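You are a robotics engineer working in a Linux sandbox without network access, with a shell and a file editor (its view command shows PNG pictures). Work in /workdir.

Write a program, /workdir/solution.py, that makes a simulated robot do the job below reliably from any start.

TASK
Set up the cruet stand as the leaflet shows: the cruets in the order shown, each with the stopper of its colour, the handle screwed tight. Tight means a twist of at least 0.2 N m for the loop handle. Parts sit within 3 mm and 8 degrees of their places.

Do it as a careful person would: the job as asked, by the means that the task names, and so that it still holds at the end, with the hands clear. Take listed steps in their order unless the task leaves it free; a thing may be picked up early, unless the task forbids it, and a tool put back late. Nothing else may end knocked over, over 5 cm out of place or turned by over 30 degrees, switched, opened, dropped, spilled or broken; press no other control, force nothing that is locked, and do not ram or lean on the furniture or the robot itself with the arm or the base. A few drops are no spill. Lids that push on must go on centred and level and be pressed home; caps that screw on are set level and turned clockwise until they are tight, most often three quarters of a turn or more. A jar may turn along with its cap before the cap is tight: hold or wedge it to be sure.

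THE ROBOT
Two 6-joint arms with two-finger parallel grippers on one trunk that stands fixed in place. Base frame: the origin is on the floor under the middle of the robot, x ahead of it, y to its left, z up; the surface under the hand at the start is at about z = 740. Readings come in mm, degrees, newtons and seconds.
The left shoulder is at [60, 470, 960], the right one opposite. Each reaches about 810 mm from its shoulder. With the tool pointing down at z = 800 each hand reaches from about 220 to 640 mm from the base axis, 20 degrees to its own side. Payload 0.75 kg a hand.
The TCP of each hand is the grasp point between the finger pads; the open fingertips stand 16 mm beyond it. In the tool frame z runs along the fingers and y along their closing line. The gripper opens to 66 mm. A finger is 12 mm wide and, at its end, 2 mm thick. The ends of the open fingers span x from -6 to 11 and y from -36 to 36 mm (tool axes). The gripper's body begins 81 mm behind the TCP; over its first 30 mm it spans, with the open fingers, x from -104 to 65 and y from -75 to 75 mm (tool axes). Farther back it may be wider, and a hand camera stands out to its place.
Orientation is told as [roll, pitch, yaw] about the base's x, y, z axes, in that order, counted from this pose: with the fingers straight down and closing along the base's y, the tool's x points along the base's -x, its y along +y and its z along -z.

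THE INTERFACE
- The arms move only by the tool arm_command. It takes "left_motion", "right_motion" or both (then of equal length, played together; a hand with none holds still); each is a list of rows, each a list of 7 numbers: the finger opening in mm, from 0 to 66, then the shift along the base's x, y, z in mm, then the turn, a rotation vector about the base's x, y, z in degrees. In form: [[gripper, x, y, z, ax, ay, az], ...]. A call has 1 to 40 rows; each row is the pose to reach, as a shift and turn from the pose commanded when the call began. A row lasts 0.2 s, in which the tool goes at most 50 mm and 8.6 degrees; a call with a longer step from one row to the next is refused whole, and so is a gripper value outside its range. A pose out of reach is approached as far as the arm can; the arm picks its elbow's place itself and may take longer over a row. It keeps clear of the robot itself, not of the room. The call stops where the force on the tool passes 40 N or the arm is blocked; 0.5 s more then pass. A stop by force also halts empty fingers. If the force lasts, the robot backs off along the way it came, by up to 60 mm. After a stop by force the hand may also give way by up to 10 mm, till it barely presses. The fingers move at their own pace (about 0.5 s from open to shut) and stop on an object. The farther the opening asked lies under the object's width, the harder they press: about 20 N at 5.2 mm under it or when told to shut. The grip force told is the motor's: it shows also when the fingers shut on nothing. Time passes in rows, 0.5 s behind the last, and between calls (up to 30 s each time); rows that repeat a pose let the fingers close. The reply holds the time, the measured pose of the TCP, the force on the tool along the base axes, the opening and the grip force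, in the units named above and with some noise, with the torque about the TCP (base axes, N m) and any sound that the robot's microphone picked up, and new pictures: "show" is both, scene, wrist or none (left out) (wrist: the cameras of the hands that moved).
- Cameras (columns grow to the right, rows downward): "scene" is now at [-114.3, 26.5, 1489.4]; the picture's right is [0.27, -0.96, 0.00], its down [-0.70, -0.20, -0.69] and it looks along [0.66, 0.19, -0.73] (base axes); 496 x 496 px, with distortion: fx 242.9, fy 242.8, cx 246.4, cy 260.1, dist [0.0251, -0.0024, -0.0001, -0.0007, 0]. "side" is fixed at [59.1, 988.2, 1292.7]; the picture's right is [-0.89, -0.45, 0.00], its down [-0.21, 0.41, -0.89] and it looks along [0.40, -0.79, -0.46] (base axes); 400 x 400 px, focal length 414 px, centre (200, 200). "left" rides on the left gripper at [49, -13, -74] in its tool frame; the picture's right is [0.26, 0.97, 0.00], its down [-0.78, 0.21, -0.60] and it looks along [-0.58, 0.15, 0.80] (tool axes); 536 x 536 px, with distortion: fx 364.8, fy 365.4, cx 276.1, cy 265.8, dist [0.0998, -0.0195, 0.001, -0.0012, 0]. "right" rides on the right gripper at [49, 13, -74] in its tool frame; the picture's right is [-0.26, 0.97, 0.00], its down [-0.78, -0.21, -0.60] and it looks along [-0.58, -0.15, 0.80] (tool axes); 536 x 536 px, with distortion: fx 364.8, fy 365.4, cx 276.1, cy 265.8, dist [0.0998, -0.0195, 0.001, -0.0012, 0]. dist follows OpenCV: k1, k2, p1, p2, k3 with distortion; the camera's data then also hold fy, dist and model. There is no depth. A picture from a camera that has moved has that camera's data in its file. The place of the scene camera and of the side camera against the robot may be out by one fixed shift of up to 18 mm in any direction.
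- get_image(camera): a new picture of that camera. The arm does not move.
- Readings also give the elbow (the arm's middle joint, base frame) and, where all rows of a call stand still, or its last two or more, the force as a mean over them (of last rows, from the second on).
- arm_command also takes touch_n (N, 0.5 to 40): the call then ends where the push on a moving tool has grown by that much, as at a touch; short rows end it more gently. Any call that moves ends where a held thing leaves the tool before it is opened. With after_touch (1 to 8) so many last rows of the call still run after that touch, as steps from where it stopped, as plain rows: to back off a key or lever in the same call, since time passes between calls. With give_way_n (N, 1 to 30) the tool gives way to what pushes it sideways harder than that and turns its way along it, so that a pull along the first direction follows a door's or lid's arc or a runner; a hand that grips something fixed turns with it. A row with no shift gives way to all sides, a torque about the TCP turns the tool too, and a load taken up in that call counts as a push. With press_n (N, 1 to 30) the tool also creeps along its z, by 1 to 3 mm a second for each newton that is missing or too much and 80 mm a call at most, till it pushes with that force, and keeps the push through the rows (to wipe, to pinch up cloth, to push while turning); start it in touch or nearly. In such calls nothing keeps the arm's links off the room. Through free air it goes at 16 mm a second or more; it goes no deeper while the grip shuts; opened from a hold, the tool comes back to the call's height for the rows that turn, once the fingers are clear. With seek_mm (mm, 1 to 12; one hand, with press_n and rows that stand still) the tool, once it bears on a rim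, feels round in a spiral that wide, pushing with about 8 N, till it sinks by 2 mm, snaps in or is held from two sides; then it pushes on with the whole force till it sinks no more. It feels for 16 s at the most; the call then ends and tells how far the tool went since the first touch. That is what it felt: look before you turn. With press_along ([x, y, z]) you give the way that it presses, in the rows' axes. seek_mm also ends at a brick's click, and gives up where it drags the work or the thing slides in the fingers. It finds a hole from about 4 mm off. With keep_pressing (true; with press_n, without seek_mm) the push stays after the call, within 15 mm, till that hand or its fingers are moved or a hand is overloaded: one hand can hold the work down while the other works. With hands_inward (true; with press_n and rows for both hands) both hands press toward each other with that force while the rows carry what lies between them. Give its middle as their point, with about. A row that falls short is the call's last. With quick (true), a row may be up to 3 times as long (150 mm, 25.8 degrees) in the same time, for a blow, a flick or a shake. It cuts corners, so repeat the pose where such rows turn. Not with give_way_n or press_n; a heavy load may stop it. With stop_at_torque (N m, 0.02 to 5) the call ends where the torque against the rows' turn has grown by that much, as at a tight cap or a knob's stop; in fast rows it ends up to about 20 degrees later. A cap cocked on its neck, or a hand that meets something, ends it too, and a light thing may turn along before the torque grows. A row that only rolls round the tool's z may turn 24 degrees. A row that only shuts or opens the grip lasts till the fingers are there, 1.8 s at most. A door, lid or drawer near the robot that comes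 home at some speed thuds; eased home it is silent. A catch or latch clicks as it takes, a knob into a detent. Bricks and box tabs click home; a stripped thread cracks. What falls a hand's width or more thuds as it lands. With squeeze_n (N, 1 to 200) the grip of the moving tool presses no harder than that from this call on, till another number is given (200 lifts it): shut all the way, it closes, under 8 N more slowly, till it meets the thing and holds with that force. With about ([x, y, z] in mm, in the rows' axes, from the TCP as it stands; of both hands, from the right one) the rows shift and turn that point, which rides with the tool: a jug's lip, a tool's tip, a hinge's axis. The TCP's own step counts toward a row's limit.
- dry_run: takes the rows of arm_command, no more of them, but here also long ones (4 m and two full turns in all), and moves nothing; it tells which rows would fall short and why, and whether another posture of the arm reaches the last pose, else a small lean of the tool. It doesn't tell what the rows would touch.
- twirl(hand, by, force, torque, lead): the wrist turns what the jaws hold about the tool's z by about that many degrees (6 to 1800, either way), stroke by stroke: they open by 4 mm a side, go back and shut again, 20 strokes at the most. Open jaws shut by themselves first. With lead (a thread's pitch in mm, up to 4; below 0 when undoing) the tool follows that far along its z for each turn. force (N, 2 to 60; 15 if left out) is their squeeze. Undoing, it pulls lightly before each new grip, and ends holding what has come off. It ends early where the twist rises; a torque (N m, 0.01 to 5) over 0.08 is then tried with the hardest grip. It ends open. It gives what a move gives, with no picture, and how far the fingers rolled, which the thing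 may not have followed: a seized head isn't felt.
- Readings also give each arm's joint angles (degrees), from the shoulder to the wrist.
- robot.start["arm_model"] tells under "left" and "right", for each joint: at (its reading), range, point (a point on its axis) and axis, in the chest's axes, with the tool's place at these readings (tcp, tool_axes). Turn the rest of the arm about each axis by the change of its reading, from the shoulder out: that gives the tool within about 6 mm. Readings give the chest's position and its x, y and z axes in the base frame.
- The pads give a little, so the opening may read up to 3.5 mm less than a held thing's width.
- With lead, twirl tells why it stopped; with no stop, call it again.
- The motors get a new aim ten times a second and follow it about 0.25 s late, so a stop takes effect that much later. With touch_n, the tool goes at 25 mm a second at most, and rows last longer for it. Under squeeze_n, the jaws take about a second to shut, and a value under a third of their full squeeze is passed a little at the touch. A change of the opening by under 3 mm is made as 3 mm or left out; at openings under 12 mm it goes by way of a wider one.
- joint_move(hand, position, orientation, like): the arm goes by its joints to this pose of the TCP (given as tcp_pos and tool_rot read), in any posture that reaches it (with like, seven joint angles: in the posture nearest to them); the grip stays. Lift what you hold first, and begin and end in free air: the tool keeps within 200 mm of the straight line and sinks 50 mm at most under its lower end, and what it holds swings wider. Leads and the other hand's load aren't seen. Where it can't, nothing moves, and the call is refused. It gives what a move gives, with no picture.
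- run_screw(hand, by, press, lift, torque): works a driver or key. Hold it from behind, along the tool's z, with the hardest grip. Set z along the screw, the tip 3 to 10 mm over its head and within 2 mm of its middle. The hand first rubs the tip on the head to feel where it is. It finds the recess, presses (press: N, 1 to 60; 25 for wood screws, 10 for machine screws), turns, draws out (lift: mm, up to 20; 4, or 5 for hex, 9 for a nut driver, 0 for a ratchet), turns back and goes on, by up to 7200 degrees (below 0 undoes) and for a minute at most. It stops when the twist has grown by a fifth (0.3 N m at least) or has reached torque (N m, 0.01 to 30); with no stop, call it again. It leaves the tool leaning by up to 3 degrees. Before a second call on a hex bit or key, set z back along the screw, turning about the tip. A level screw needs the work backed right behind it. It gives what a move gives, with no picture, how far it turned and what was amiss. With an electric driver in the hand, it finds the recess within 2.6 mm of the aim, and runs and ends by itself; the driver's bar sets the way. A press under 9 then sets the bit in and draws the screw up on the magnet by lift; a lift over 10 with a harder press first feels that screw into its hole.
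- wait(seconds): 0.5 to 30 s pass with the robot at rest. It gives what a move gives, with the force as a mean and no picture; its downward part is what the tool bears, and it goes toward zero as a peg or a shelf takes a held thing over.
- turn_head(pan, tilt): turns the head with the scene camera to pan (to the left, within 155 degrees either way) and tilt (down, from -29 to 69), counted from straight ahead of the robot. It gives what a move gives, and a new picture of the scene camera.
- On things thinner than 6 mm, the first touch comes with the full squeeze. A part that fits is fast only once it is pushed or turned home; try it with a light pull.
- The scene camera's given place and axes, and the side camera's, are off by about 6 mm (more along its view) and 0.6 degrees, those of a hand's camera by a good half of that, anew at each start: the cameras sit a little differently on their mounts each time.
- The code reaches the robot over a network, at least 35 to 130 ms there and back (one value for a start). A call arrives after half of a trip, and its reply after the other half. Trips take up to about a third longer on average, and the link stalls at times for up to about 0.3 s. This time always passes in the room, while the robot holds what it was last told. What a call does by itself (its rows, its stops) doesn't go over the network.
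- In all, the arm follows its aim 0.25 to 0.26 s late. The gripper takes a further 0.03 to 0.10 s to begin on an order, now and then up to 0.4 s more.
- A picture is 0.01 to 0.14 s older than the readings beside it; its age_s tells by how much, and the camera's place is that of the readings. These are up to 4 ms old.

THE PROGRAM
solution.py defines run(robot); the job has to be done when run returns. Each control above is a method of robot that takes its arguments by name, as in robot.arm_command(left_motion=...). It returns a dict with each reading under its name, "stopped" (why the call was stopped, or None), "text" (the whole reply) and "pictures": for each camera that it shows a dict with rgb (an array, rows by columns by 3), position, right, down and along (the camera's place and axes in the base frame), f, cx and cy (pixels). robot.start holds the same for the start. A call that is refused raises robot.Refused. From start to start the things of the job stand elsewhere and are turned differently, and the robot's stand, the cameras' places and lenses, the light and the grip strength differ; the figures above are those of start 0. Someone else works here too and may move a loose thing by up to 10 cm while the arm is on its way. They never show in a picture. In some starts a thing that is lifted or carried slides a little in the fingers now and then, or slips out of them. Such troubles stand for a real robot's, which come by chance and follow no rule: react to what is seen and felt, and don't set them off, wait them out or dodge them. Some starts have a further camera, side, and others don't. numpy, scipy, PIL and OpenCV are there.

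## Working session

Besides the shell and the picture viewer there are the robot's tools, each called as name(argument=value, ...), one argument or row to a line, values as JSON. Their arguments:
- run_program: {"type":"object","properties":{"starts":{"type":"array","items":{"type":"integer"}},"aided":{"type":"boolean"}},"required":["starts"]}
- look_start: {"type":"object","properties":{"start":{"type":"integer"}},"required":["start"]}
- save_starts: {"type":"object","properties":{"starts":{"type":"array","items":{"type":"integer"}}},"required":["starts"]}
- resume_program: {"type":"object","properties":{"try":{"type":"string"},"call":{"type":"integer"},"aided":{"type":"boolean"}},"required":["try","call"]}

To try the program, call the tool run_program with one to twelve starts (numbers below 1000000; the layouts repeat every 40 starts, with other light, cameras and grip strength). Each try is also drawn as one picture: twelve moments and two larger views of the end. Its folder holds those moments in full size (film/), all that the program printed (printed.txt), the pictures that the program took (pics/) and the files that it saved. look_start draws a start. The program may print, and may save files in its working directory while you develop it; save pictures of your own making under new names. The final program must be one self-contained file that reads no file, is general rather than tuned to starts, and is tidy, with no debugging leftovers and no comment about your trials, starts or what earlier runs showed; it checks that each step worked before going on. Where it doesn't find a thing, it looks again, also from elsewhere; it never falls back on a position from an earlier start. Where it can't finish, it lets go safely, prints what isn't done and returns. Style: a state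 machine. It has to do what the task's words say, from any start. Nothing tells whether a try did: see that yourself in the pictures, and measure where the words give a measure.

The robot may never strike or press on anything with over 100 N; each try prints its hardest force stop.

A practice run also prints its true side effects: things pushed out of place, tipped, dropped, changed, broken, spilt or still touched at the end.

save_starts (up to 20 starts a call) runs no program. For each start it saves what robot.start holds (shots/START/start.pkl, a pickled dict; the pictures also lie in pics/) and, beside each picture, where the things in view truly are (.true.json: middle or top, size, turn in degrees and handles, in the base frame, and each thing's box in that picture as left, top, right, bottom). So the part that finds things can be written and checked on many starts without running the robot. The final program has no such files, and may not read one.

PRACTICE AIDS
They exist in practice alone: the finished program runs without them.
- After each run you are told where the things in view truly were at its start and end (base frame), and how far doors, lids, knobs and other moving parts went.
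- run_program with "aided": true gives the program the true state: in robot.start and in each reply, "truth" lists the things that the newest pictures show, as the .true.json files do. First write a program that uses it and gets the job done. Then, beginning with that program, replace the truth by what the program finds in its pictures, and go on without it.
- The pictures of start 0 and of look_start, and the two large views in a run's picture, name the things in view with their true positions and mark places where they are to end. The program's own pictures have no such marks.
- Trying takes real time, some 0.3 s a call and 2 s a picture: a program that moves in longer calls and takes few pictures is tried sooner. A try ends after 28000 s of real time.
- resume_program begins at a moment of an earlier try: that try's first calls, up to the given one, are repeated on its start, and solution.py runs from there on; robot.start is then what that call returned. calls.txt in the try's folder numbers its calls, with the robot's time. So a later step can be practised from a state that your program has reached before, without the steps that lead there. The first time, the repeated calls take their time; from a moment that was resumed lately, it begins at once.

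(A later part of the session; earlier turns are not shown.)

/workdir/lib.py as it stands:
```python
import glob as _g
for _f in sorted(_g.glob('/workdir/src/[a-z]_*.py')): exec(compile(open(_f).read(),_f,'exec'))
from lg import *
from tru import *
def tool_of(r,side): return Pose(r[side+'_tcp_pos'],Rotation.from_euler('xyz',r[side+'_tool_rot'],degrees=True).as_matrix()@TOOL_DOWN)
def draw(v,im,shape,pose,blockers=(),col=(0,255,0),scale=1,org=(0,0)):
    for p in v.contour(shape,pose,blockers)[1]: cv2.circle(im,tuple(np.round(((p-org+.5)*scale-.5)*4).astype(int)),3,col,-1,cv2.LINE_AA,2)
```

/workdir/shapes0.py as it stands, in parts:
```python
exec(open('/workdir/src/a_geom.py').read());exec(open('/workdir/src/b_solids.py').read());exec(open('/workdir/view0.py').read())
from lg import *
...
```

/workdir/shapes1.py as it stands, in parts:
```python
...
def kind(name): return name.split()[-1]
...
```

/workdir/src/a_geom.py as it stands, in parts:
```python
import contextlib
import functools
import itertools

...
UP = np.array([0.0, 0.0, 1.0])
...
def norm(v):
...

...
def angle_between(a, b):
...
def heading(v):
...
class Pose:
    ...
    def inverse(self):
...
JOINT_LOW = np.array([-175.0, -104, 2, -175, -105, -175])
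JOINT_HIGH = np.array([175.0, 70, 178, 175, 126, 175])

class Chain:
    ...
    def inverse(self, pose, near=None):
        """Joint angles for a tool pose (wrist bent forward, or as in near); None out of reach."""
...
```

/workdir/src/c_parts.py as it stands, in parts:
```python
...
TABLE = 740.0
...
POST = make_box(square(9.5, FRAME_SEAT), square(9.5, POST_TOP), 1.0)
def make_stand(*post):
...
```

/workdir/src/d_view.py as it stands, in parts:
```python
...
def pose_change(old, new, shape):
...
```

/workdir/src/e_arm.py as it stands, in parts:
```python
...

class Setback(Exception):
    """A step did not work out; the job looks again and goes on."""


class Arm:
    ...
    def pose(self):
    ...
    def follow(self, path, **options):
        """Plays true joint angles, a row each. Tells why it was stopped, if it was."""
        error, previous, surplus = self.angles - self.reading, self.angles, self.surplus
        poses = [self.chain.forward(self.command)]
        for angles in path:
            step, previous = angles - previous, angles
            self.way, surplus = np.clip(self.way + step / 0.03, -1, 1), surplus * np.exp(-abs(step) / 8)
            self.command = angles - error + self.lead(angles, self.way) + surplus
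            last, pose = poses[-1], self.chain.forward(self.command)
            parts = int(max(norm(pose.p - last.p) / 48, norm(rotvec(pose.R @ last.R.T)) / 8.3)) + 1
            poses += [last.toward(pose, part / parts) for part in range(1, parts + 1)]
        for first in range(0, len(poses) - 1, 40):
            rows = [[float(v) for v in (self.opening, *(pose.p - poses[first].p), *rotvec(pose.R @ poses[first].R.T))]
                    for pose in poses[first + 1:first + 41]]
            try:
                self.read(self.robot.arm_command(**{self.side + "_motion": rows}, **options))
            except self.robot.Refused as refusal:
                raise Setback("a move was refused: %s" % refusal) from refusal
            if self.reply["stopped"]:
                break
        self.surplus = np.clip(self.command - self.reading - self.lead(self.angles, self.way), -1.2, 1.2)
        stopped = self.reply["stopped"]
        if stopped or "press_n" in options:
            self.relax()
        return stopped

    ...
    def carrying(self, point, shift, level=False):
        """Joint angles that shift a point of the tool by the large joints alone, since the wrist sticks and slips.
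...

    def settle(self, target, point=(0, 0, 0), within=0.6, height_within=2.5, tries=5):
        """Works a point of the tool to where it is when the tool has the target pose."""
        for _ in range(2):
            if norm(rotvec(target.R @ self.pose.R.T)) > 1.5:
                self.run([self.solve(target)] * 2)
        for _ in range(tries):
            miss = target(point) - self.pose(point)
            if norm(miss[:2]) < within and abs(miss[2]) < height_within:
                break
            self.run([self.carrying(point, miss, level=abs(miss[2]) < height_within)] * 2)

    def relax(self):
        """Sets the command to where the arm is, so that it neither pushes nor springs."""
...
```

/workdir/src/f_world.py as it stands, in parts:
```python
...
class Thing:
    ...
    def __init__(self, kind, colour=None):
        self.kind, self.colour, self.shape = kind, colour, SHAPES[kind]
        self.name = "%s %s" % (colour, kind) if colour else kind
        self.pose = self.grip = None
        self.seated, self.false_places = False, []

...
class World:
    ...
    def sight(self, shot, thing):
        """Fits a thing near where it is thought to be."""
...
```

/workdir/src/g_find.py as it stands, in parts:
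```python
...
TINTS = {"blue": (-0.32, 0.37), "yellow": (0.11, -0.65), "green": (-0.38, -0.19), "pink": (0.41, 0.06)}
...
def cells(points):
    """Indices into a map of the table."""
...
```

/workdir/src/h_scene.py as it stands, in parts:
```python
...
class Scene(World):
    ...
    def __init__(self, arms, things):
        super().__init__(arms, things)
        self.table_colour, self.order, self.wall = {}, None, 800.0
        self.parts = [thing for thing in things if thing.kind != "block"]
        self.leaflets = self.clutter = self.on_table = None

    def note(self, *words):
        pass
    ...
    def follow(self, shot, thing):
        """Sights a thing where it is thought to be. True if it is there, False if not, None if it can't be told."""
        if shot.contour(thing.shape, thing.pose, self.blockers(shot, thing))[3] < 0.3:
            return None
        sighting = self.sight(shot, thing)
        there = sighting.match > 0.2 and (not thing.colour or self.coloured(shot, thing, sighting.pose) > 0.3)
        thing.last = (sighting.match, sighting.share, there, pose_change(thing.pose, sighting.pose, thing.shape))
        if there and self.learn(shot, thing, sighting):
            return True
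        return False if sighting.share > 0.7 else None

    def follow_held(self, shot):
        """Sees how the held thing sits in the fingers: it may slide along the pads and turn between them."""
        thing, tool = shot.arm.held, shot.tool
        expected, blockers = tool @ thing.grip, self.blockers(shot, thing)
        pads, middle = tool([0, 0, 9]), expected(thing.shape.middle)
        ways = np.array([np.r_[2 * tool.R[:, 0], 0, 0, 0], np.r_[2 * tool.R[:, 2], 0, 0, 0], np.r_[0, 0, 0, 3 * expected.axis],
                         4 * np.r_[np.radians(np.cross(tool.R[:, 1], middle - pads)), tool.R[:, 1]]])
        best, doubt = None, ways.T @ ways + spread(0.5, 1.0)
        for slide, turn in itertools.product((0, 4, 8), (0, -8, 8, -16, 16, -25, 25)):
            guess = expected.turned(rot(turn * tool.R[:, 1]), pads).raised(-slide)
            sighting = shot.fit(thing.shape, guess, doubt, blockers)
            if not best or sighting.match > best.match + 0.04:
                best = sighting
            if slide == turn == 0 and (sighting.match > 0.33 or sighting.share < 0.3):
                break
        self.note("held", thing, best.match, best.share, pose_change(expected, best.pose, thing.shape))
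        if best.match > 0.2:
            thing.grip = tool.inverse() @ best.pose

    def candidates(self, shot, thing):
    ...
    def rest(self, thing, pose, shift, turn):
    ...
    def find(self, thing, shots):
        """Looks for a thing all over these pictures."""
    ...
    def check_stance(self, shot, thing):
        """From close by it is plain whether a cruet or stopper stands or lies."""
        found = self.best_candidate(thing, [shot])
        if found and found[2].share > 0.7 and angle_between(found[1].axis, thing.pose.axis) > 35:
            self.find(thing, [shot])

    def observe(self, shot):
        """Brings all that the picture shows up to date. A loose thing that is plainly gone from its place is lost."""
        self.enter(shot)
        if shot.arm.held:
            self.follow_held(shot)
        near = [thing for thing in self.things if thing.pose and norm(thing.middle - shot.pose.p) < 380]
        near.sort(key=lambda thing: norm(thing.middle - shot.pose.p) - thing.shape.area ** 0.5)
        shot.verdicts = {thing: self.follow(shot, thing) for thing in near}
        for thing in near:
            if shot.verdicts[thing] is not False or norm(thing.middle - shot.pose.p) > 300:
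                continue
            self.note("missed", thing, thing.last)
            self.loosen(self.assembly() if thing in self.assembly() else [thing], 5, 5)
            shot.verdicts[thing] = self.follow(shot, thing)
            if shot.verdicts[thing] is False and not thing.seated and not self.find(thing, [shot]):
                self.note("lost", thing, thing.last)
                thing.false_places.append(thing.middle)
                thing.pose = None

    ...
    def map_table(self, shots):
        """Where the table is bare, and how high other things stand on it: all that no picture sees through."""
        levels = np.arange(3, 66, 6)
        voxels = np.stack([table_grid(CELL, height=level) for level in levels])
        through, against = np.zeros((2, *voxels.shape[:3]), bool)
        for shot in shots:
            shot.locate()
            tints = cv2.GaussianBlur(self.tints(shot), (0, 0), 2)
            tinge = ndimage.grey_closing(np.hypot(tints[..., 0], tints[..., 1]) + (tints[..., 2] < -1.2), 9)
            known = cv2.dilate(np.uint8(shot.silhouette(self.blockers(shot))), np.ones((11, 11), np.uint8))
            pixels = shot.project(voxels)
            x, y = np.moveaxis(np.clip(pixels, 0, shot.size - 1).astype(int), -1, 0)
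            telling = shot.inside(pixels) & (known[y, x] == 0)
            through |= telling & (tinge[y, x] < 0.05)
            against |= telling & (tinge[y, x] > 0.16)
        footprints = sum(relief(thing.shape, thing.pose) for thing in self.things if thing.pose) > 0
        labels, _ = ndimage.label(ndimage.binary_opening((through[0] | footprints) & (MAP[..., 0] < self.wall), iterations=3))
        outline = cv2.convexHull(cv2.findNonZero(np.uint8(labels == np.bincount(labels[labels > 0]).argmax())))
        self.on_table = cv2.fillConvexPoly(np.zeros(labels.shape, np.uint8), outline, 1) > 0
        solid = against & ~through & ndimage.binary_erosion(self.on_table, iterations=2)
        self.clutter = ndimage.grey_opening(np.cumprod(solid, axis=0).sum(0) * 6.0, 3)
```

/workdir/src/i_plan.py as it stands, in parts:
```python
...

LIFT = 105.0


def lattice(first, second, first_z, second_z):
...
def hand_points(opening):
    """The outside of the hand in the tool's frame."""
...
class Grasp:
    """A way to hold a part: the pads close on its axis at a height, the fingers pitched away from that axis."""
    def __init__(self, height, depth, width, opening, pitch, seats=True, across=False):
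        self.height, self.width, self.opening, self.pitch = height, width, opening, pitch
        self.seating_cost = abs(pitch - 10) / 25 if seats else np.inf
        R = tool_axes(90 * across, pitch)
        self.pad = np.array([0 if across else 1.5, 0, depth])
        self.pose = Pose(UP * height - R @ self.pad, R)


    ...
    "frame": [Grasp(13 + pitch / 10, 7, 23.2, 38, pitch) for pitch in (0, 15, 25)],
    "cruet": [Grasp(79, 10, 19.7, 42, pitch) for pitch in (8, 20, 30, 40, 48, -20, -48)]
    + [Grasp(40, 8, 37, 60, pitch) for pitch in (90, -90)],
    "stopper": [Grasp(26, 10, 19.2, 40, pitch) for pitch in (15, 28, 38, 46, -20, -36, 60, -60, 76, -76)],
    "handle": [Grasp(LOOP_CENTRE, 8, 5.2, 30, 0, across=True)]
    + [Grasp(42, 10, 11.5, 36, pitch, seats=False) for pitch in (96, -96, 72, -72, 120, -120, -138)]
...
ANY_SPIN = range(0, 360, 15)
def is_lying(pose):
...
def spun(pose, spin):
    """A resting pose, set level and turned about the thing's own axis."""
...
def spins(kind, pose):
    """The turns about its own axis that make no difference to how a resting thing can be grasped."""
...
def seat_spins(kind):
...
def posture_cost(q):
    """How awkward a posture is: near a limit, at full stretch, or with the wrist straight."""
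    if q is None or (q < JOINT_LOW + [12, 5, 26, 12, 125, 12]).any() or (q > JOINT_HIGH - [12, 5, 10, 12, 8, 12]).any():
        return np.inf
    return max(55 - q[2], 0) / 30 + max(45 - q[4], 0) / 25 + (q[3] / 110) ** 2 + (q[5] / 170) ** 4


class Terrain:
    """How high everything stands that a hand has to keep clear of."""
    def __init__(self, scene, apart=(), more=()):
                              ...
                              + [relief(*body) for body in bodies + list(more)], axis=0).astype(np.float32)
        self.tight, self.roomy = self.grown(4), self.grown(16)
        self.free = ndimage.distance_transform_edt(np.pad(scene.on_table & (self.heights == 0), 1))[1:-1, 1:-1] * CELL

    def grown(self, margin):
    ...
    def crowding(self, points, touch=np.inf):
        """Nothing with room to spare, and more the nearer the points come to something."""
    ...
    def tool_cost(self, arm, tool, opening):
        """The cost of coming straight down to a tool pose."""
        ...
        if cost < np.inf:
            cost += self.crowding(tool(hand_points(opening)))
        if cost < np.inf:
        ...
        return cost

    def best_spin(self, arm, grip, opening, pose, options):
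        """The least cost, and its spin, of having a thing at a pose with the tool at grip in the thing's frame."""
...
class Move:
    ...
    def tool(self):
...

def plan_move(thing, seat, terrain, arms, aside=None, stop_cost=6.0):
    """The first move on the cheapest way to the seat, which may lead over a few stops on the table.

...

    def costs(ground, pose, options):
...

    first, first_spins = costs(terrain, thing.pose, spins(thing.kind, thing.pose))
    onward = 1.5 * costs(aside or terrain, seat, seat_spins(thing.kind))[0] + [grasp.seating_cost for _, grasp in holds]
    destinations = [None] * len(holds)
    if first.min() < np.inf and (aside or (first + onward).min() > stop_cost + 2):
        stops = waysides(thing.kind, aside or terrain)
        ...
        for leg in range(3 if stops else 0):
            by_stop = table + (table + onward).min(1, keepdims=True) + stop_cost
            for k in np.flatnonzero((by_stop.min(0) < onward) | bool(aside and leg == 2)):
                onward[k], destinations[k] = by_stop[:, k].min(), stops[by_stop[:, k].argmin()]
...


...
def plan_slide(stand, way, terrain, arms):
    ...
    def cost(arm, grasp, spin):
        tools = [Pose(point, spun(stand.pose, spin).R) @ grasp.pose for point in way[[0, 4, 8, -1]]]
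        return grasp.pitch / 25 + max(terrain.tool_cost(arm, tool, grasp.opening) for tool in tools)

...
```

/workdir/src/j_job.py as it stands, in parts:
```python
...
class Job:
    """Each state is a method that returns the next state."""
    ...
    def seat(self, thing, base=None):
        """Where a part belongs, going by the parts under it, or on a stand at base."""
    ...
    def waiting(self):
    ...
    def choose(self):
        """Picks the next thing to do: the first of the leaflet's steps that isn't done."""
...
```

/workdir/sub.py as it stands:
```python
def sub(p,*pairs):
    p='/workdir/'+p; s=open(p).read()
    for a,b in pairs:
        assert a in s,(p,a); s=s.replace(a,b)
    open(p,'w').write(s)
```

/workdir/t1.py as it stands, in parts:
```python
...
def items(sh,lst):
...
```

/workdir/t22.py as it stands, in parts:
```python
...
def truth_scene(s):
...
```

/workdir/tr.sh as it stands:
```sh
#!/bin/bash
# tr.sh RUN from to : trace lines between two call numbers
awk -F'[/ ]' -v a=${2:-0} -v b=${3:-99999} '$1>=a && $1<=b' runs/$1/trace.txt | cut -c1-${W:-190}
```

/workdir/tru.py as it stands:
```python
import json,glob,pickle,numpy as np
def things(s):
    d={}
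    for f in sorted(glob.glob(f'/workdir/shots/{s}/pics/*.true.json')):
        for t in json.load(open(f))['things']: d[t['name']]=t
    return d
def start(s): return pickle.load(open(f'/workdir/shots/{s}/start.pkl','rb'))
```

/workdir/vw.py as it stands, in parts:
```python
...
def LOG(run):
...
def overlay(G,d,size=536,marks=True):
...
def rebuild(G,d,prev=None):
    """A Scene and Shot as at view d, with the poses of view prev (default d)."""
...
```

run_program(
  starts=[5],
)

```text
start 5: the program ran to its end; ended at 409 s after 310 calls; force stops 0; side effects: none; picture: runs/026_start5/film.png
truly, at the start (base frame, mm): cruet stand middle [523.0, -42.0, 778.0], turned 6.0 degrees; ring frame middle [532.0, 121.0, 751.0], turned -179.0 degrees; pink cruet middle [454.0, -206.0, 785.0], turned 93.0 degrees; pink stopper middle [288.0, 1.0, 759.0], turned 164.0 degrees; green cruet middle [416.0, -287.0, 785.0], turned -116.0 degrees; green stopper middle [400.0, -57.0, 759.0], turned 11.0 degrees; yellow cruet middle [580.0, -164.0, 785.0], turned -93.0 degrees; yellow stopper middle [478.0, -275.0, 759.0], turned 36.0 degrees; blue cruet middle [394.0, 87.0, 785.0], turned -59.0 degrees; blue stopper middle [350.0, 15.0, 759.0], turned 154.0 degrees; loop handle middle [460.0, 270.0, 749.0], turned -120.0 degrees; drilled stopper block middle [345.0, -225.0, 752.0], turned -90.0 degrees; candelabra leaflet middle [726.0, -199.0, 873.0], turned 90.0 degrees; large tree tier middle [450.0, -540.0, 770.0], turned -79.0 degrees
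truly, at the end (base frame, mm): cruet stand middle [523.0, -42.0, 778.0], turned 6.0 degrees; ring frame middle [532.0, 121.0, 751.0], turned -179.0 degrees; pink cruet middle [454.0, -206.0, 785.0], turned 93.0 degrees; pink stopper middle [288.0, 1.0, 759.0], turned 164.0 degrees; green cruet middle [416.0, -287.0, 785.0], turned -116.0 degrees; green stopper middle [400.0, -57.0, 759.0], turned 11.0 degrees; yellow cruet middle [580.0, -164.0, 785.0], turned -93.0 degrees; yellow stopper middle [478.0, -275.0, 759.0], turned 36.0 degrees; blue cruet middle [394.0, 87.0, 785.0], turned -59.0 degrees; blue stopper middle [350.0, 15.0, 759.0], turned 154.0 degrees; loop handle middle [460.0, 270.0, 749.0], turned -120.0 degrees; large tree tier middle [450.0, -540.0, 770.0], turned -79.0 degrees; drilled stopper block middle [345.0, -225.0, 752.0], turned -90.0 degrees; cruet leaflet middle [724.0, 229.0, 873.0], turned -90.0 degrees; medium tree tier middle [360.0, -700.0, 769.0], turned -79.0 degrees; candelabra leaflet middle [726.0, -199.0, 873.0], turned 90.0 degrees
```

```bash
cd /workdir && python3 t26.py 026_start5
```

```text
(no output)
```

View /workdir/v/a.jpg

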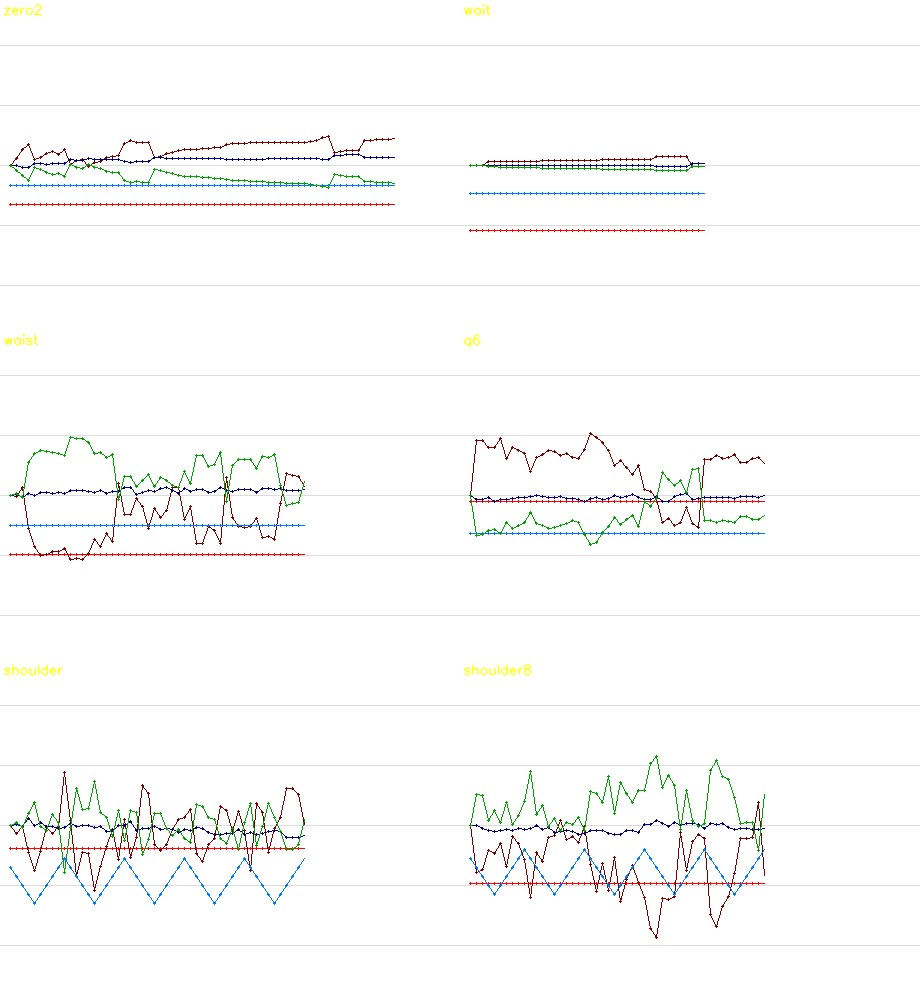

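```bash
cd /workdir
cat t24.py; grep -n "no way" runs/022_start1/trace.txt | head -2; grep -n "no way" runs/022_start6/trace.txt | head -2; python3 - <<'E'
from tru import things
for s in (1,4,6,32):
    T=things(s); print(s,[(k.split()[0],[int(v) for v in x['centre']],int(x['yaw']),int(x['tilt'])) for k,x in T.items() if 'stopper' in k])
E
```

```text
import t23
from t23 import *
ims=[]; keep={}
def ts(s,f=t23.truth_scene):
    keep['W']=f(s); return keep['W']
t23.truth_scene=ts
for s in eval(sys.argv[1]):
    r=sim(s); W=keep['W'][0]; H=Terrain(W).heights
    im=cv2.applyColorMap(np.uint8(np.clip(H*1.9,0,255)),cv2.COLORMAP_TURBO); im[~W.on_table&(H==0)]=0
    im=cv2.resize(im[:135,20:290][::-1,::-1],None,fx=2,fy=2,interpolation=0); ims.append(im)
    print(s,W.wall,[(t.name,t.middle[:2].round(),is_lying(t.pose) and round(heading(t.pose.axis))) for t in W.things if not t.seated and t.kind in('stopper','handle','frame') and (t.name in r[1] or '?'+t.kind in r[1])])
mont(ims,'v/a.png',3,None,eval(sys.argv[1]))
186:472/109 !! SETBACK no way to grasp the blue stopper was found
188:477/110 !! SETBACK no way to grasp the blue stopper was found
83:228/53 !! SETBACK no way to grasp the yellow cruet was found
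85:233/54 !! SETBACK no way to grasp the yellow cruet was found
1 [('pink', [429, 179, 759], 169, 0), ('green', [405, 93, 759], -111, 0), ('yellow', [608, -201, 759], -135, 0), ('blue', [554, -150, 750], -91, 90), ('drilled', [502, -73, 752], -89, 0)]
4 [('pink', [286, -288, 750], -81, 90), ('green', [497, -57, 759], 73, 0), ('yellow', [282, -171, 759], 86, 0), ('blue', [424, -347, 759], -6, 0), ('drilled', [345, -175, 752], -90, 0)]
6 [('pink', [266, -42, 759], 104, 0), ('green', [487, -291, 759], 64, 0), ('yellow', [300, 16, 759], -79, 0), ('blue', [349, -25, 750], 2, 90), ('drilled', [364, -152, 752], -88, 0)]
32 [('pink', [361, -20, 751], 149, 90), ('green', [545, -93, 759], 101, 0), ('yellow', [615, -34, 759], -147, 0), ('blue', [447, 235, 759], 107, 0), ('drilled', [360, -143, 752], -95, 0)]
```

```bash
cd /workdir && cat > t27.py <<'E'
from vw import *
def drawmap(sc,ax=None,size=3):
    t=Terrain(sc); im=np.dstack([np.clip(t.heights*4,0,255)]*3).astype(np.uint8); im[~sc.on_table,0]=90; im[sc.clutter>0,2]=255
    return cv2.resize(im[::-1,::-1],None,fx=size,fy=size,interpolation=cv2.INTER_NEAREST)
if __name__=='__main__':
  ims=[]
  for run,name in (('022_start1','blue stopper'),('022_start6','yellow cruet')):
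    G=LOG(run); d=G['views'][-1]; sc,shot,th=rebuild(G,d); t=th[name]; print(t.middle,heading(t.pose.axis),th['block'].pose.p,heading(th['block'].pose.R[:,0]))
    ims.append(drawmap(sc)[:,150:])
    best=min(G['views'][-40:],key=lambda d:norm(d['cam'][0]-t.middle)+3*angle_between(d['cam'][1][:,2],t.middle-d['cam'][0])+1e3*(name not in d['poses'] or norm(d['poses'][name][0]-t.pose.p)>20)); ims.append(overlay(G,best,450))
  H=450; cv2.imwrite('v/a.jpg',np.vstack([np.hstack(ims[:2]),np.hstack(ims[2:])]))
E
python3 t27.py
```

```text
[ 558.26 -142.32  748.81] 0.632297430968644 [504.23 -66.09 740.09] 91.75774755542618
[ 284.51 -232.91  759.73] -93.20838797242372 [ 358.38 -153.91  740.02] 91.03823217235662
```

View /workdir/v/a.jpg

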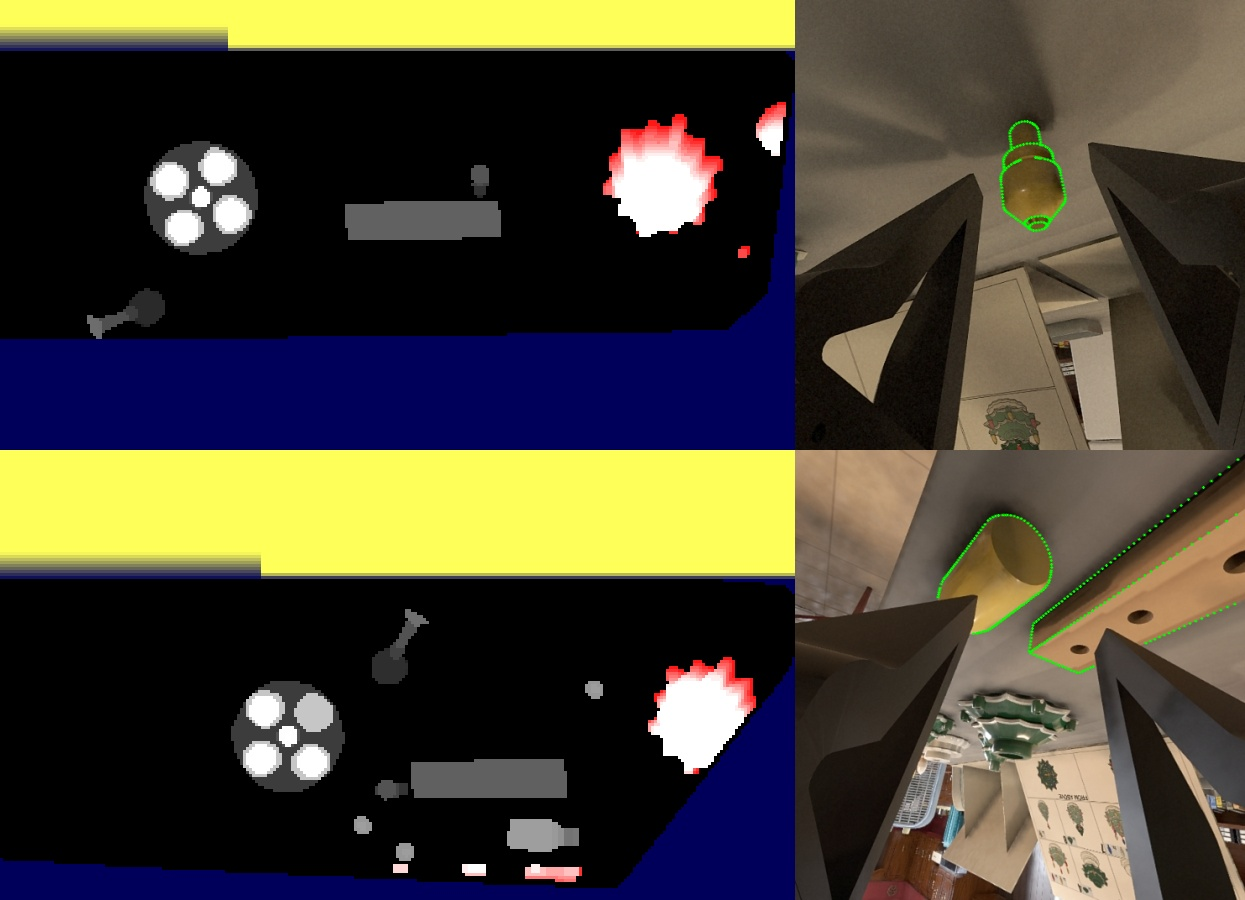

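```bash
cd /workdir && cat runs/02[12]*/trace.txt | grep " held " | grep -v SETBACK | python3 -c "
import sys,re,collections,numpy as np
D=collections.defaultdict(list)
for l in sys.stdin:
    m=re.search(r'held (?:\w+ )?(\w+) ([-\d.]+) ([-\d.]+) \[(.*)\]',l); D[m[1]].append((float(m[2]),float(m[3]),*map(float,m[4].split())))
for k,v in D.items():
    v=np.array(v); print(k,len(v),'match',np.percentile(v[:,0],[0,5,25,50,100]).round(2),'share',np.percentile(v[:,1],[0,25,50,100]).round(2),'shift',np.percentile(np.linalg.norm(v[:,2:5],axis=1),[50,90,100]).round(1),'turn',np.percentile(np.linalg.norm(v[:,5:],axis=1),[50,90,100]).round(1))
"; W=150 ./tr.sh 022_start5 170 235; W=150 ./tr.sh 022_start6 160 228 | grep -v held
```

```text
frame 26 match [0.36 0.49 0.54 0.56 0.65] share [0.47 0.49 0.5  0.59] shift [0.1 2.9 6.7] turn [0.2 1.2 3.6]
cruet 92 match [0.38 0.45 0.5  0.54 0.64] share [0.53 0.72 0.8  1.  ] shift [0.4 1.9 5. ] turn [0.4 2.2 6.5]
stopper 58 match [0.25 0.34 0.39 0.41 0.49] share [0.61 0.81 0.84 0.92] shift [0.3 1.  2.1] turn [0.5 3.  4.5]
handle 31 match [0.23 0.26 0.36 0.43 0.58] share [0.37 0.44 0.64 0.8 ] shift [ 0.9  4.7 11.8] turn [ 1.2  8.6 24.5]
stand 3 match [0.4  0.4  0.43 0.45 0.45] share [0.48 0.5  0.52 0.56] shift [0.3 0.4 0.4] turn [0.4 1.  1.2]
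171/47    held blue cruet 0.56 0.88 [ 0.3  0.1  0.2  0.1 -0.4  0. ]
172/47 -- carry T[498, 348] y-28 t1 z841
174/47 !! SETBACK the left arm was stopped: stopped in row 7 (left hand): the held thing
174/47 -- recover T[403, 230] y118 t90 z732
179/48 -- survey T[403, 230] y118 t90 z732
199/58    find blue cruet (1.37 [442.4 251.9 758.6] True)
199/58 == MOVE blue cruet left 48 0 cost 4.57 from [397.7 226.8 758.6] lying to None None T[403, 230] y118 t90 z732
201/59    find blue cruet (1.03 [401.4 229.8 740. ] False)
201/59 == MOVE blue cruet left 8 285 cost 0.10 from [401.4 229.8 790. ]  to None None T[403, 230] y118 t90 z732
203/60    missed blue cruet (0.03 1.00 False [27.4  5.8  0.4  0.4 -1.1  1.6])
203/60    find blue cruet (1.31 [441.5 252.1 758.6] True)
203/60 == MOVE blue cruet left 48 0 cost 4.55 from [397.3 227.2 759. ] lying to None None T[403, 230] y118 t90 z732
205/61    find blue cruet (1.00 [401.  229.7 740. ] False)
205/61 == MOVE blue cruet left 8 285 cost 0.10 from [401.  229.7 790. ]  to None None T[403, 230] y118 t90 z732
207/62    missed blue cruet (0.03 1.00 False [27.8  4.6  0.   0.3 -1.5 -0.4])
207/62    find blue cruet (1.30 [441.6 252.  758.6] True)
207/62 == MOVE blue cruet left 48 0 cost 4.55 from [397.4 227.2 759. ] lying to None None T[403, 230] y118 t90 z732
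209/63    find blue cruet (1.03 [401.2 229.7 740. ] False)
209/63 == MOVE blue cruet left 8 285 cost 0.10 from [401.2 229.7 790. ]  to None None T[403, 230] y118 t90 z732
211/64    missed blue cruet (0.06 1.00 False [25.8  4.9  0.8  0.2 -1.5 -1.9])
211/64    find blue cruet (1.31 [441.6 252.  758.6] True)
211/64 == MOVE blue cruet left -48 180 cost 5.48 from [397.4 227.2 759. ] lying to None None T[403, 230] y118 t90 z732
221/67 -- grip T[403, 230] y118 t90 z732
221/67    grip blue cruet [0.5 0.8 0.3] [-0.5  0.2  0. ]
224/68    held blue cruet 0.58 0.67 [-0.8  0.4  0.1  0.  -0.1  1.2]
225/68 -- carry T[401, 232] y119 t90 z834
226/68 -- insert T[457, 143] y91 t1 z855
228/69    held blue cruet 0.54 0.67 [-0.3  0.  -0.3  0.2  0.2  0. ]
230/70    held blue cruet 0.54 0.67 [-0.  -0.  -0.1 -0.   0.  -0. ]
172/41 -- grip T[294, -159] y70 t0 z740
172/41    grip yellow cruet [-4.5 -1.4 -2.6] [0.4 0.5 0.3]
174/41 !! SETBACK the fingers closed to 0.0 mm on the yellow cruet
174/41 -- recover T[292, -228] y177 t90 z732
179/42 == MOVE yellow cruet left 30 285 cost 1.44 from [ 287.6 -160.4  790. ]  to None None T[292, -228] y177 t90 z732
190/45    missed yellow cruet (0.07 0.89 False [-3.3 -0.5  0.6  0.1 -0.1  0.1])
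190/45    find yellow cruet (1.36 [ 286.7 -183.5  758.6] True)
190/45 -- withdraw T[292, -228] y177 t90 z732
191/45 == MOVE pink cruet right 40 330 cost 3.45 from [ 538.4 -186.5  790. ]  to None None T[546, -180] y58 t0 z740
200/48 -- grip T[546, -180] y58 t0 z740
200/48    grip pink cruet [-0.7 -0.1 -0.1] [-0.  -0.2  0. ]
204/49 -- carry T[543, -182] y58 t1 z842
205/49 -- insert T[385, 149] y177 t1 z852
216/51    entry pink cruet [-0.4 -2.1 34.7]
219/51    down pink cruet 0.60
221/51    pressed pink cruet 0.72
222/52    in pink cruet [-0.1 -1.   1.7] 1.22
228/53    after T[386, 149] y170 t0 z756 [383.8 144.4 805.3] True stand T[416, 114] y-92 t0 z740 ([413.1 109.9 740. ] 84.52)
228/53 !! SETBACK no way to grasp the yellow cruet was found
228/53 -- recover 
```

```bash
cd /workdir && python3 vw.py 022_start5 195 216 340
```

```text
(no output)
```

View /workdir/v/a.jpg

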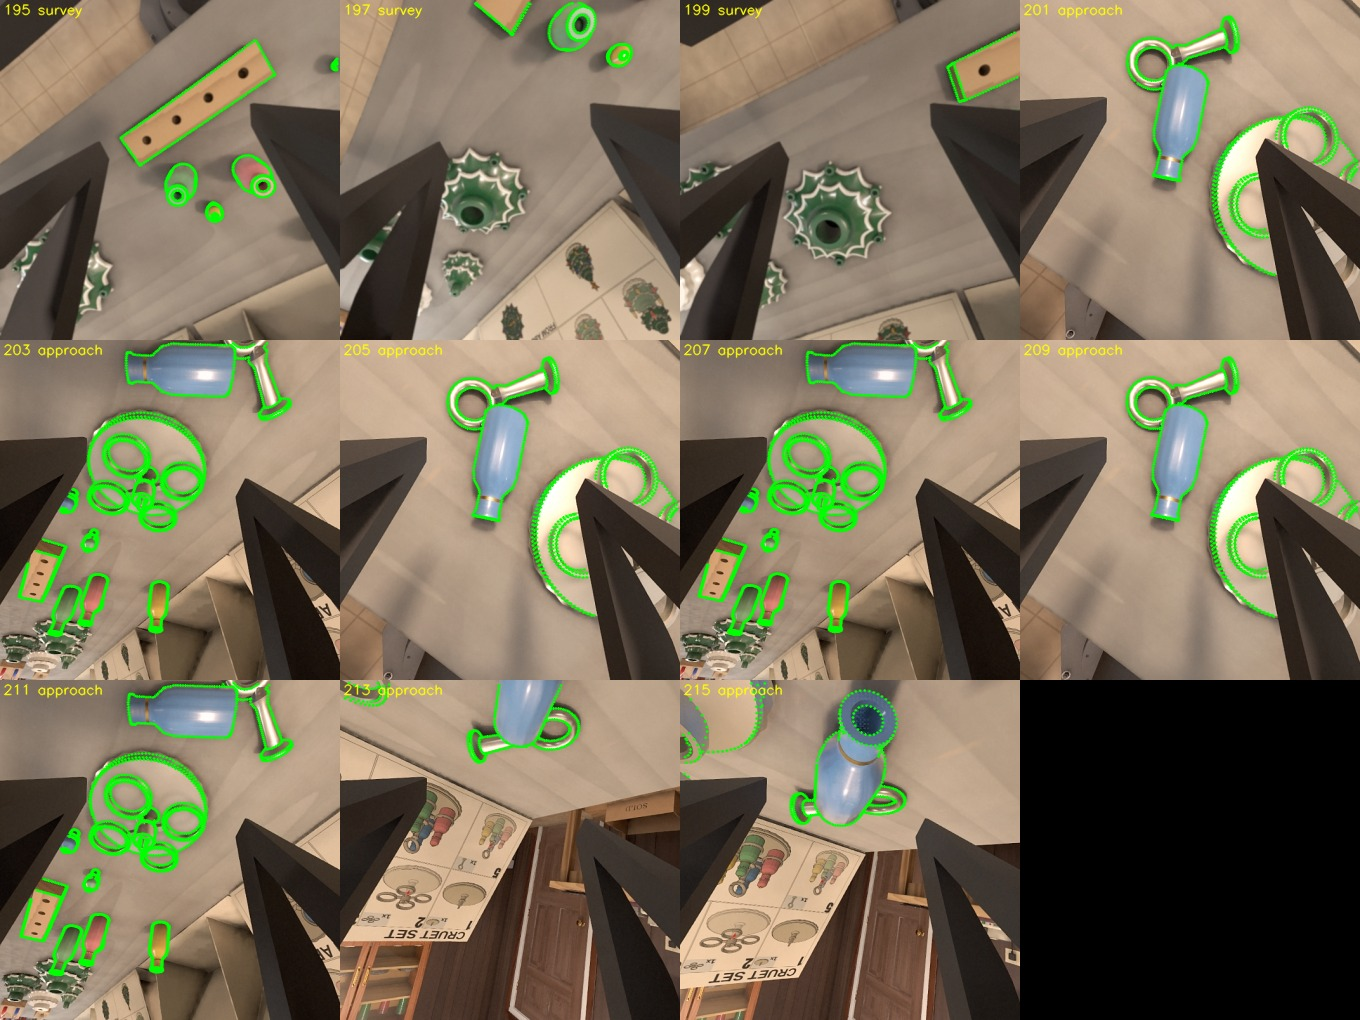

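```bash
cd /workdir && cat > p.py <<'E'
from sub import sub
sub('src/a_geom.py',("import contextlib\nimport functools\n","import collections\nimport contextlib\nimport functools\n"),
("JOINT_HIGH = np.array([175.0, 70, 178, 175, 126, 175])","JOINT_HIGH = np.array([175.0, 70, 152, 175, 126, 175])"))
sub('src/e_arm.py',
('''class Setback(''','''REVERSAL = np.array([0.05, 0.1, 1.0, 0.03, 0.03, 0.03])  # over so many degrees a joint's friction turns round


class Setback('''),
('''            self.way, surplus = np.clip(self.way + step / 0.03, -1, 1), surplus * np.exp(-abs(step) / 8)
''','''            way = np.clip(self.way + step / REVERSAL, -1, 1)
            self.way, surplus = way, surplus * np.exp(-abs(step) / 8) * (way * self.way >= 0)
'''),
("self.way), -1.2, 1.2)","self.way), -2, 2)"),
('''tries=5):
        """Works a point of the tool to where it is when the tool has the target pose."""''','''tries=8):
        """Works a point of the tool to where it is when the tool has the target pose, always coming from above."""'''),
('''                break
            self.run([self.carrying(point, miss, level=abs(miss[2]) < height_within)] * 2)
''','''                break
            if miss[2] > height_within:
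                self.run([self.carrying(point, miss + 7 * UP)] * 2)
                miss = target(point) - self.pose(point)
            self.run([self.carrying(point, miss * [1, 1, 0.8], level=abs(miss[2]) < height_within)] * 2)
'''))
sub('src/f_world.py',("self.seated, self.false_places = False, []","self.seated, self.false_places, self.failed_holds = False, [], collections.Counter()"))
sub('src/h_scene.py',
("        return False if sighting.share > 0.7 else None","        return False if sighting.share > (0.7 if sighting.match > 0.12 else 0.5) else None"),
('''        """Sees how the held thing sits in the fingers: it may slide along the pads and turn between them."""''',
'''        """Sees how the held thing sits in the fingers, for it may slide and turn there. False if that can't be made out."""'''),
('''            if slide == turn == 0 and (sighting.match > 0.33 or sighting.share < 0.3):
                break
''','''            if slide == turn == 0 and (sighting.match > 0.33 or sighting.share < 0.3):
                break
'''),
('''        if best.match > 0.2:
            thing.grip = tool.inverse() @ best.pose
''','''        made_out = best.match > (0.2 if norm(pose_change(expected, best.pose, thing.shape)) < 6 else 0.28)
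        if made_out:
            thing.grip = tool.inverse() @ best.pose
        return made_out or best.share < 0.3
'''),
('''        if found and found[2].share > 0.7 and angle_between(found[1].axis, thing.pose.axis) > 35:
            self.find(thing, [shot])
''','''        if found and found[2].share > 0.7 and angle_between(found[1].axis, thing.pose.axis) > 35:
            if found[2].match > self.sight(shot, thing).match + 0.03:
                self.find(thing, [shot])
'''),
('''        if shot.arm.held:
            self.follow_held(shot)
''','''        shot.verdicts = {shot.arm.held: self.follow_held(shot)} if shot.arm.held else {}
'''),
("        shot.verdicts = {thing: self.follow(shot, thing) for thing in near}","        shot.verdicts.update({thing: self.follow(shot, thing) for thing in near})"),
('''        through, against = np.zeros((2, *voxels.shape[:3]), bool)
''','''        through, against = np.zeros(voxels.shape[:3], bool), []
'''),
('''            against |= telling & (tinge[y, x] > 0.16)
''','''            against.append(telling & (tinge[y, x] > 0.16))
'''),
('''        solid = against & ~through & ndimage.binary_erosion(self.on_table, iterations=2)
''','''        inland = ndimage.binary_erosion(self.on_table, iterations=2)
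        for shot, tinged in zip(shots, against):  # the floor beyond the table's edge is no obstacle
            behind = shot.pose.p + (voxels - shot.pose.p) * (shot.pose.p[2] - TABLE) / (shot.pose.p[2] - voxels[..., 2:])
            tinged &= inland[cells(behind)] | (behind[..., 0] > self.wall - 20)
        solid = np.any(against, axis=0) & ~through & inland
'''))
sub('src/i_plan.py',
("self.pad = np.array([0 if across else 1.5, 0, depth])","self.pad = np.array([0 if across else 3.4, 0, depth])"),
('''[Grasp(79, 10, 19.7, 42, pitch) for pitch in (8, 20, 30, 40, 48, -20, -48)]
    + [Grasp(40, 8, 37, 60, pitch) for pitch in (90, -90)],''','''[Grasp(78.5, 12.5, 19.7, 42, pitch) for pitch in (8, 20, 30, 40, 48, -20, -48)]
    + [Grasp(40, 8, 37, 60, pitch, seats=False) for pitch in (90, -90, 120, -120)]
    + [Grasp(78.5, 11, 19.7, 34, pitch, seats=False) for pitch in (90, -90)],'''),
('''for pitch in (15, 28, 38, 46, -20, -36, 60, -60, 76, -76)],''','''for pitch in (15, 28, 38, 46, -20, -36, 60, -60, 76, -76)]
    + [Grasp(26, 11, 19.2, 32, pitch, seats=False) for pitch in (90, -90, 110, -110, 125)],'''),
('''    """How awkward a posture is: near a limit, at full stretch, or with the wrist straight."""
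    if q is None or (q < JOINT_LOW + [12, 5, 26, 12, 125, 12]).any() or (q > JOINT_HIGH - [12, 5, 10, 12, 8, 12]).any():
        return np.inf
    return max(55 - q[2], 0) / 30 + max(45 - q[4], 0) / 25 + (q[3] / 110) ** 2 + (q[5] / 170) ** 4
''','''    """How awkward a posture is: near a limit, or with the wrist straight or wound up."""
    if q is None or (q < JOINT_LOW + [12, 5, 22, 12, 125, 12]).any() or (q > JOINT_HIGH - [12, 5, 7, 12, 8, 12]).any():
        return np.inf
    return max(45 - q[4], 0) / 25 + (q[3] / 110) ** 2 + (q[5] / 170) ** 4


def stretch_cost(q):
    """The straighter the elbow, the less exactly the hand comes to rest."""
    return (0.13 / np.sin(np.radians(q[2] - 11.3) / 2) ** 2) ** 2
'''),
("self.tight, self.roomy = self.grown(4), self.grown(16)","self.tight, self.roomy = self.grown(scene.margin), self.grown(16)"),
("            cost += self.crowding(tool(hand_points(opening)))","            cost += stretch_cost(low) + self.crowding(tool(hand_points(opening)))"),
('''    onward = 1.5 * costs(''','''    first += [FAILURE_COST * thing.failed_holds[hold] for hold in holds]
    onward = 2 * costs('''),
("LIFT = 105.0\n","LIFT = 105.0\nSTOP_COST, FAILURE_COST = 6.0, 2.5\n"),
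("aside=None, stop_cost=6.0)","aside=None)"),("> stop_cost + 2","> STOP_COST + 2"),("+ stop_cost\n","+ STOP_COST\n"),
("        return grasp.pitch / 25 + max(terrain.tool_cost(arm, tool, grasp.opening) for tool in tools)",
 "        worst = max(terrain.tool_cost(arm, tool, grasp.opening) for tool in tools)\n        return worst + grasp.pitch / 25 + FAILURE_COST * stand.failed_holds[arm, grasp]"),
)
sub('src/h_scene.py',("        self.leaflets = self.clutter = self.on_table = None\n","        self.leaflets = self.clutter = self.on_table = None\n        self.margin = 4.0\n"))
E
python3 p.py; cat lib.py | head -30; cat > t28.py <<'E'
from t22 import *
def q3(m,pose,spin): 
    q=m.arm.chain.inverse(spun(pose,spin)@m.grasp.pose); return '%d'%q[2]
def sim(s,keep=None):
    W,miss=truth_scene(s); J=object.__new__(Job); by={t.name:t for t in W.things}; t0=time.time()
    for a in W.arms: a.read=None
    init=Job.__init__
    class A: pass
    J.arms=W.arms; J.scene=W; J.stand,J.frame,J.handle,J.block=(by[k] for k in('stand','frame','handle','block'))
    J.cruets={c:by[c+' cruet'] for c in TINTS}; J.stoppers={c:by[c+' stopper'] for c in TINTS}
    J.first_ring=45.; J.unchecked=[J.handle,*J.stoppers.values()]; J.tight=False; J.setbacks=J.surveys=J.moves=0; J.use=lambda a:None; o=[]; J.move=None; J.slides=0
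    if keep is not None: keep.append(J)
    while J.waiting():
        try: st=J.choose().__name__
        except Setback as e: st=str(e)
        if st=='study_post': J.stand.shape=make_stand(POST); continue
        if st!='approach': o.append('STUCK '+st); break
        m=J.move; t=m.thing; pick=q3(m,t.pose,m.spin); d=m.destination or J.seat(t); place=''
        if t is not J.stand:
            c,sp=Terrain(W,[t]).best_spin(m.arm,m.grasp.pose,m.grasp.opening,d,spins(t.kind,d) if m.destination else seat_spins(t.kind) if t is not J.handle else ANY_SPIN); place=q3(m,d,sp)
        else: place='%dmm'%norm(d.p-t.pose.p)
        o.append('%s%s%s%d%s%s/%s'%((t.colour or '')[:1],t.kind[:3 if t is J.stand else 1].upper(),m.arm.side[0],m.grasp.pitch,':' if m.destination is None else '~' if is_lying(m.destination) else '^',pick,place))
        t.pose=d; t.seated=m.destination is None
    return s,' '.join(o),'%.0fs'%(time.time()-t0)
if __name__=='__main__':
    from multiprocessing import Pool
    for r in Pool(2).imap(sim,eval(sys.argv[1])): print(*r)
E
time python3 t28.py "range(0,40,3)"
```

```text
import glob as _g
for _f in sorted(_g.glob('/workdir/src/[a-z]_*.py')): exec(compile(open(_f).read(),_f,'exec'))
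from lg import *
from tru import *
def tool_of(r,side): return Pose(r[side+'_tcp_pos'],Rotation.from_euler('xyz',r[side+'_tool_rot'],degrees=True).as_matrix()@TOOL_DOWN)
def draw(v,im,shape,pose,blockers=(),col=(0,255,0),scale=1,org=(0,0)):
    for p in v.contour(shape,pose,blockers)[1]: cv2.circle(im,tuple(np.round(((p-org+.5)*scale-.5)*4).astype(int)),3,col,-1,cv2.LINE_AA,2)
0 Fl0:117/126 bCl8:64/122 yCl30:51/125 pCl30:58/141 gCr20^94/79 gCl20:68/132 pSl15:113/137 ySl15:84/120 bSl28:63/123 gSl38:58/139 Hl72^47/70 Hl0:103/122 3s
3 STAl35^56/135mm Fl15:77/85 gCr20:65/68 pCr30:84/56 bCr40:106/56 yCr30:91/61 pSl28:61/103 gSr15:91/58 bSr38:126/51 ySr28:142/63 Hl52^122/82 Hl0:98/69 2s
6 Fl15:112/88 bCl8:105/83 gCl20:71/92 yCl30:50/84 pCr40:84/51 ySl15:87/76 bSl-76:50/74 pSl15:78/102 gSr28:101/60 STUCK no way to grasp the handle was found 3s
9 Hl-51^120/91 STAl20^55/90mm Fl15:85/76 pCl20:73/94 yCr40:85/52 bCr20^74/79 bCl8:88/70 gCr30:98/57 ySl15:88/62 gSr38:69/60 pSr15^106/80 pSl15:84/93 bSr15^97/80 bSl15:84/78 Hl0:111/57 7s
12 Fl0:95/80 yCl20:76/85 bCl40:56/104 gCr30^80/57 gCl8:99/82 pCr-48^86/61 pCl8:99/100 pSl15:108/103 gSl15:60/88 ySl15:97/78 bSr15^97/66 bSl15:60/94 Hl52^98/86 Hl0:95/76 6s
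15 STAl20^65/45mm Fl15:84/73 Hl-96~98/88 gCl20:98/79 pCl20:75/91 yCr30:65/64 bCr40:94/51 ySl28:89/71 pSl28:56/92 gSr15:84/66 bSr38:133/57 Hl-51^95/91 Hl0:127/51 2s
18 STAl20^59/75mm Fl15:97/76 gCr20:108/61 bCr40:85/53 pCr40:107/60 yCr30:130/63 gSl15:80/78 ySr28:85/62 bSr38:78/48 pSr38:139/56 Hl-51^127/88 Hl0:122/52 4s
21 STAl20^72/45mm Fl15:85/78 Hl-96~107/92 bCl40:58/90 gCr30:88/63 yCr48:58/57 pCr40:103/55 bSl15:79/79 pSl15:64/94 ySr38:72/61 STUCK no way to grasp the green stopper was found 2s
24 Fl0:85/94 Hl72^133/81 pCl30:60/115 gCr30:60/64 bCr20^75/76 bCl30:59/107 yCr40:101/59 pSl15:54/112 ySl28:64/96 gSr28:87/64 bSr15^83/77 bSl15:81/102 Hl0:110/90 4s
27 Hl72^45/85 STAl35^58/135mm Fl15:94/78 gCl8:67/74 pCl20:55/94 yCr20^69/84 yCl20:84/73 bCr8^100/76 bCl8:76/72 pSl-20:74/81 ySl46:50/76 bSr-20^115/74 bSl15:78/80 gSr38:108/54 Hl0:107/60 7s
30 Fl15:87/81 Hl72^102/84 pCl30:58/98 bCl8:90/75 yCr40:93/54 gCr30:105/57 bSl15:106/82 ySl28:51/79 pSl15:59/97 gSr38:87/60 Hl0:116/64 2s
33 STAl20^49/105mm Fl15:79/78 gCr30:77/52 bCl20:60/83 yCr48:74/52 pCr40^80/53 pCl8:108/89 gSl15:87/80 bSl28:67/87 ySr46:87/54 pSr28^65/89 pSl15:70/95 Hl96~103/103 Hl-51^82/97 Hl0:111/60 7s
36 Fl15:103/76 pCl30:60/93 gCr30:62/62 bCl48:47/91 yCl30:54/70 pSr46:58/60 gSr28:86/63 bSr15^86/77 bSl15:86/77 ySr38:109/54 Hl-96~99/84 Hl-51^87/87 Hl0:122/56 6s
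39 Fl15:119/86 gCl20:54/89 bCl30:58/94 yCl30:62/83 pCr30:85/64 pSl15:118/97 bSr38:60/58 ySr28:82/68 gSr15:120/65 Hl96~50/94 Hl-51^76/91 Hl0:126/68 3s
real	0m31.605s
user	0m59.964s
sys	0m0.172s
```

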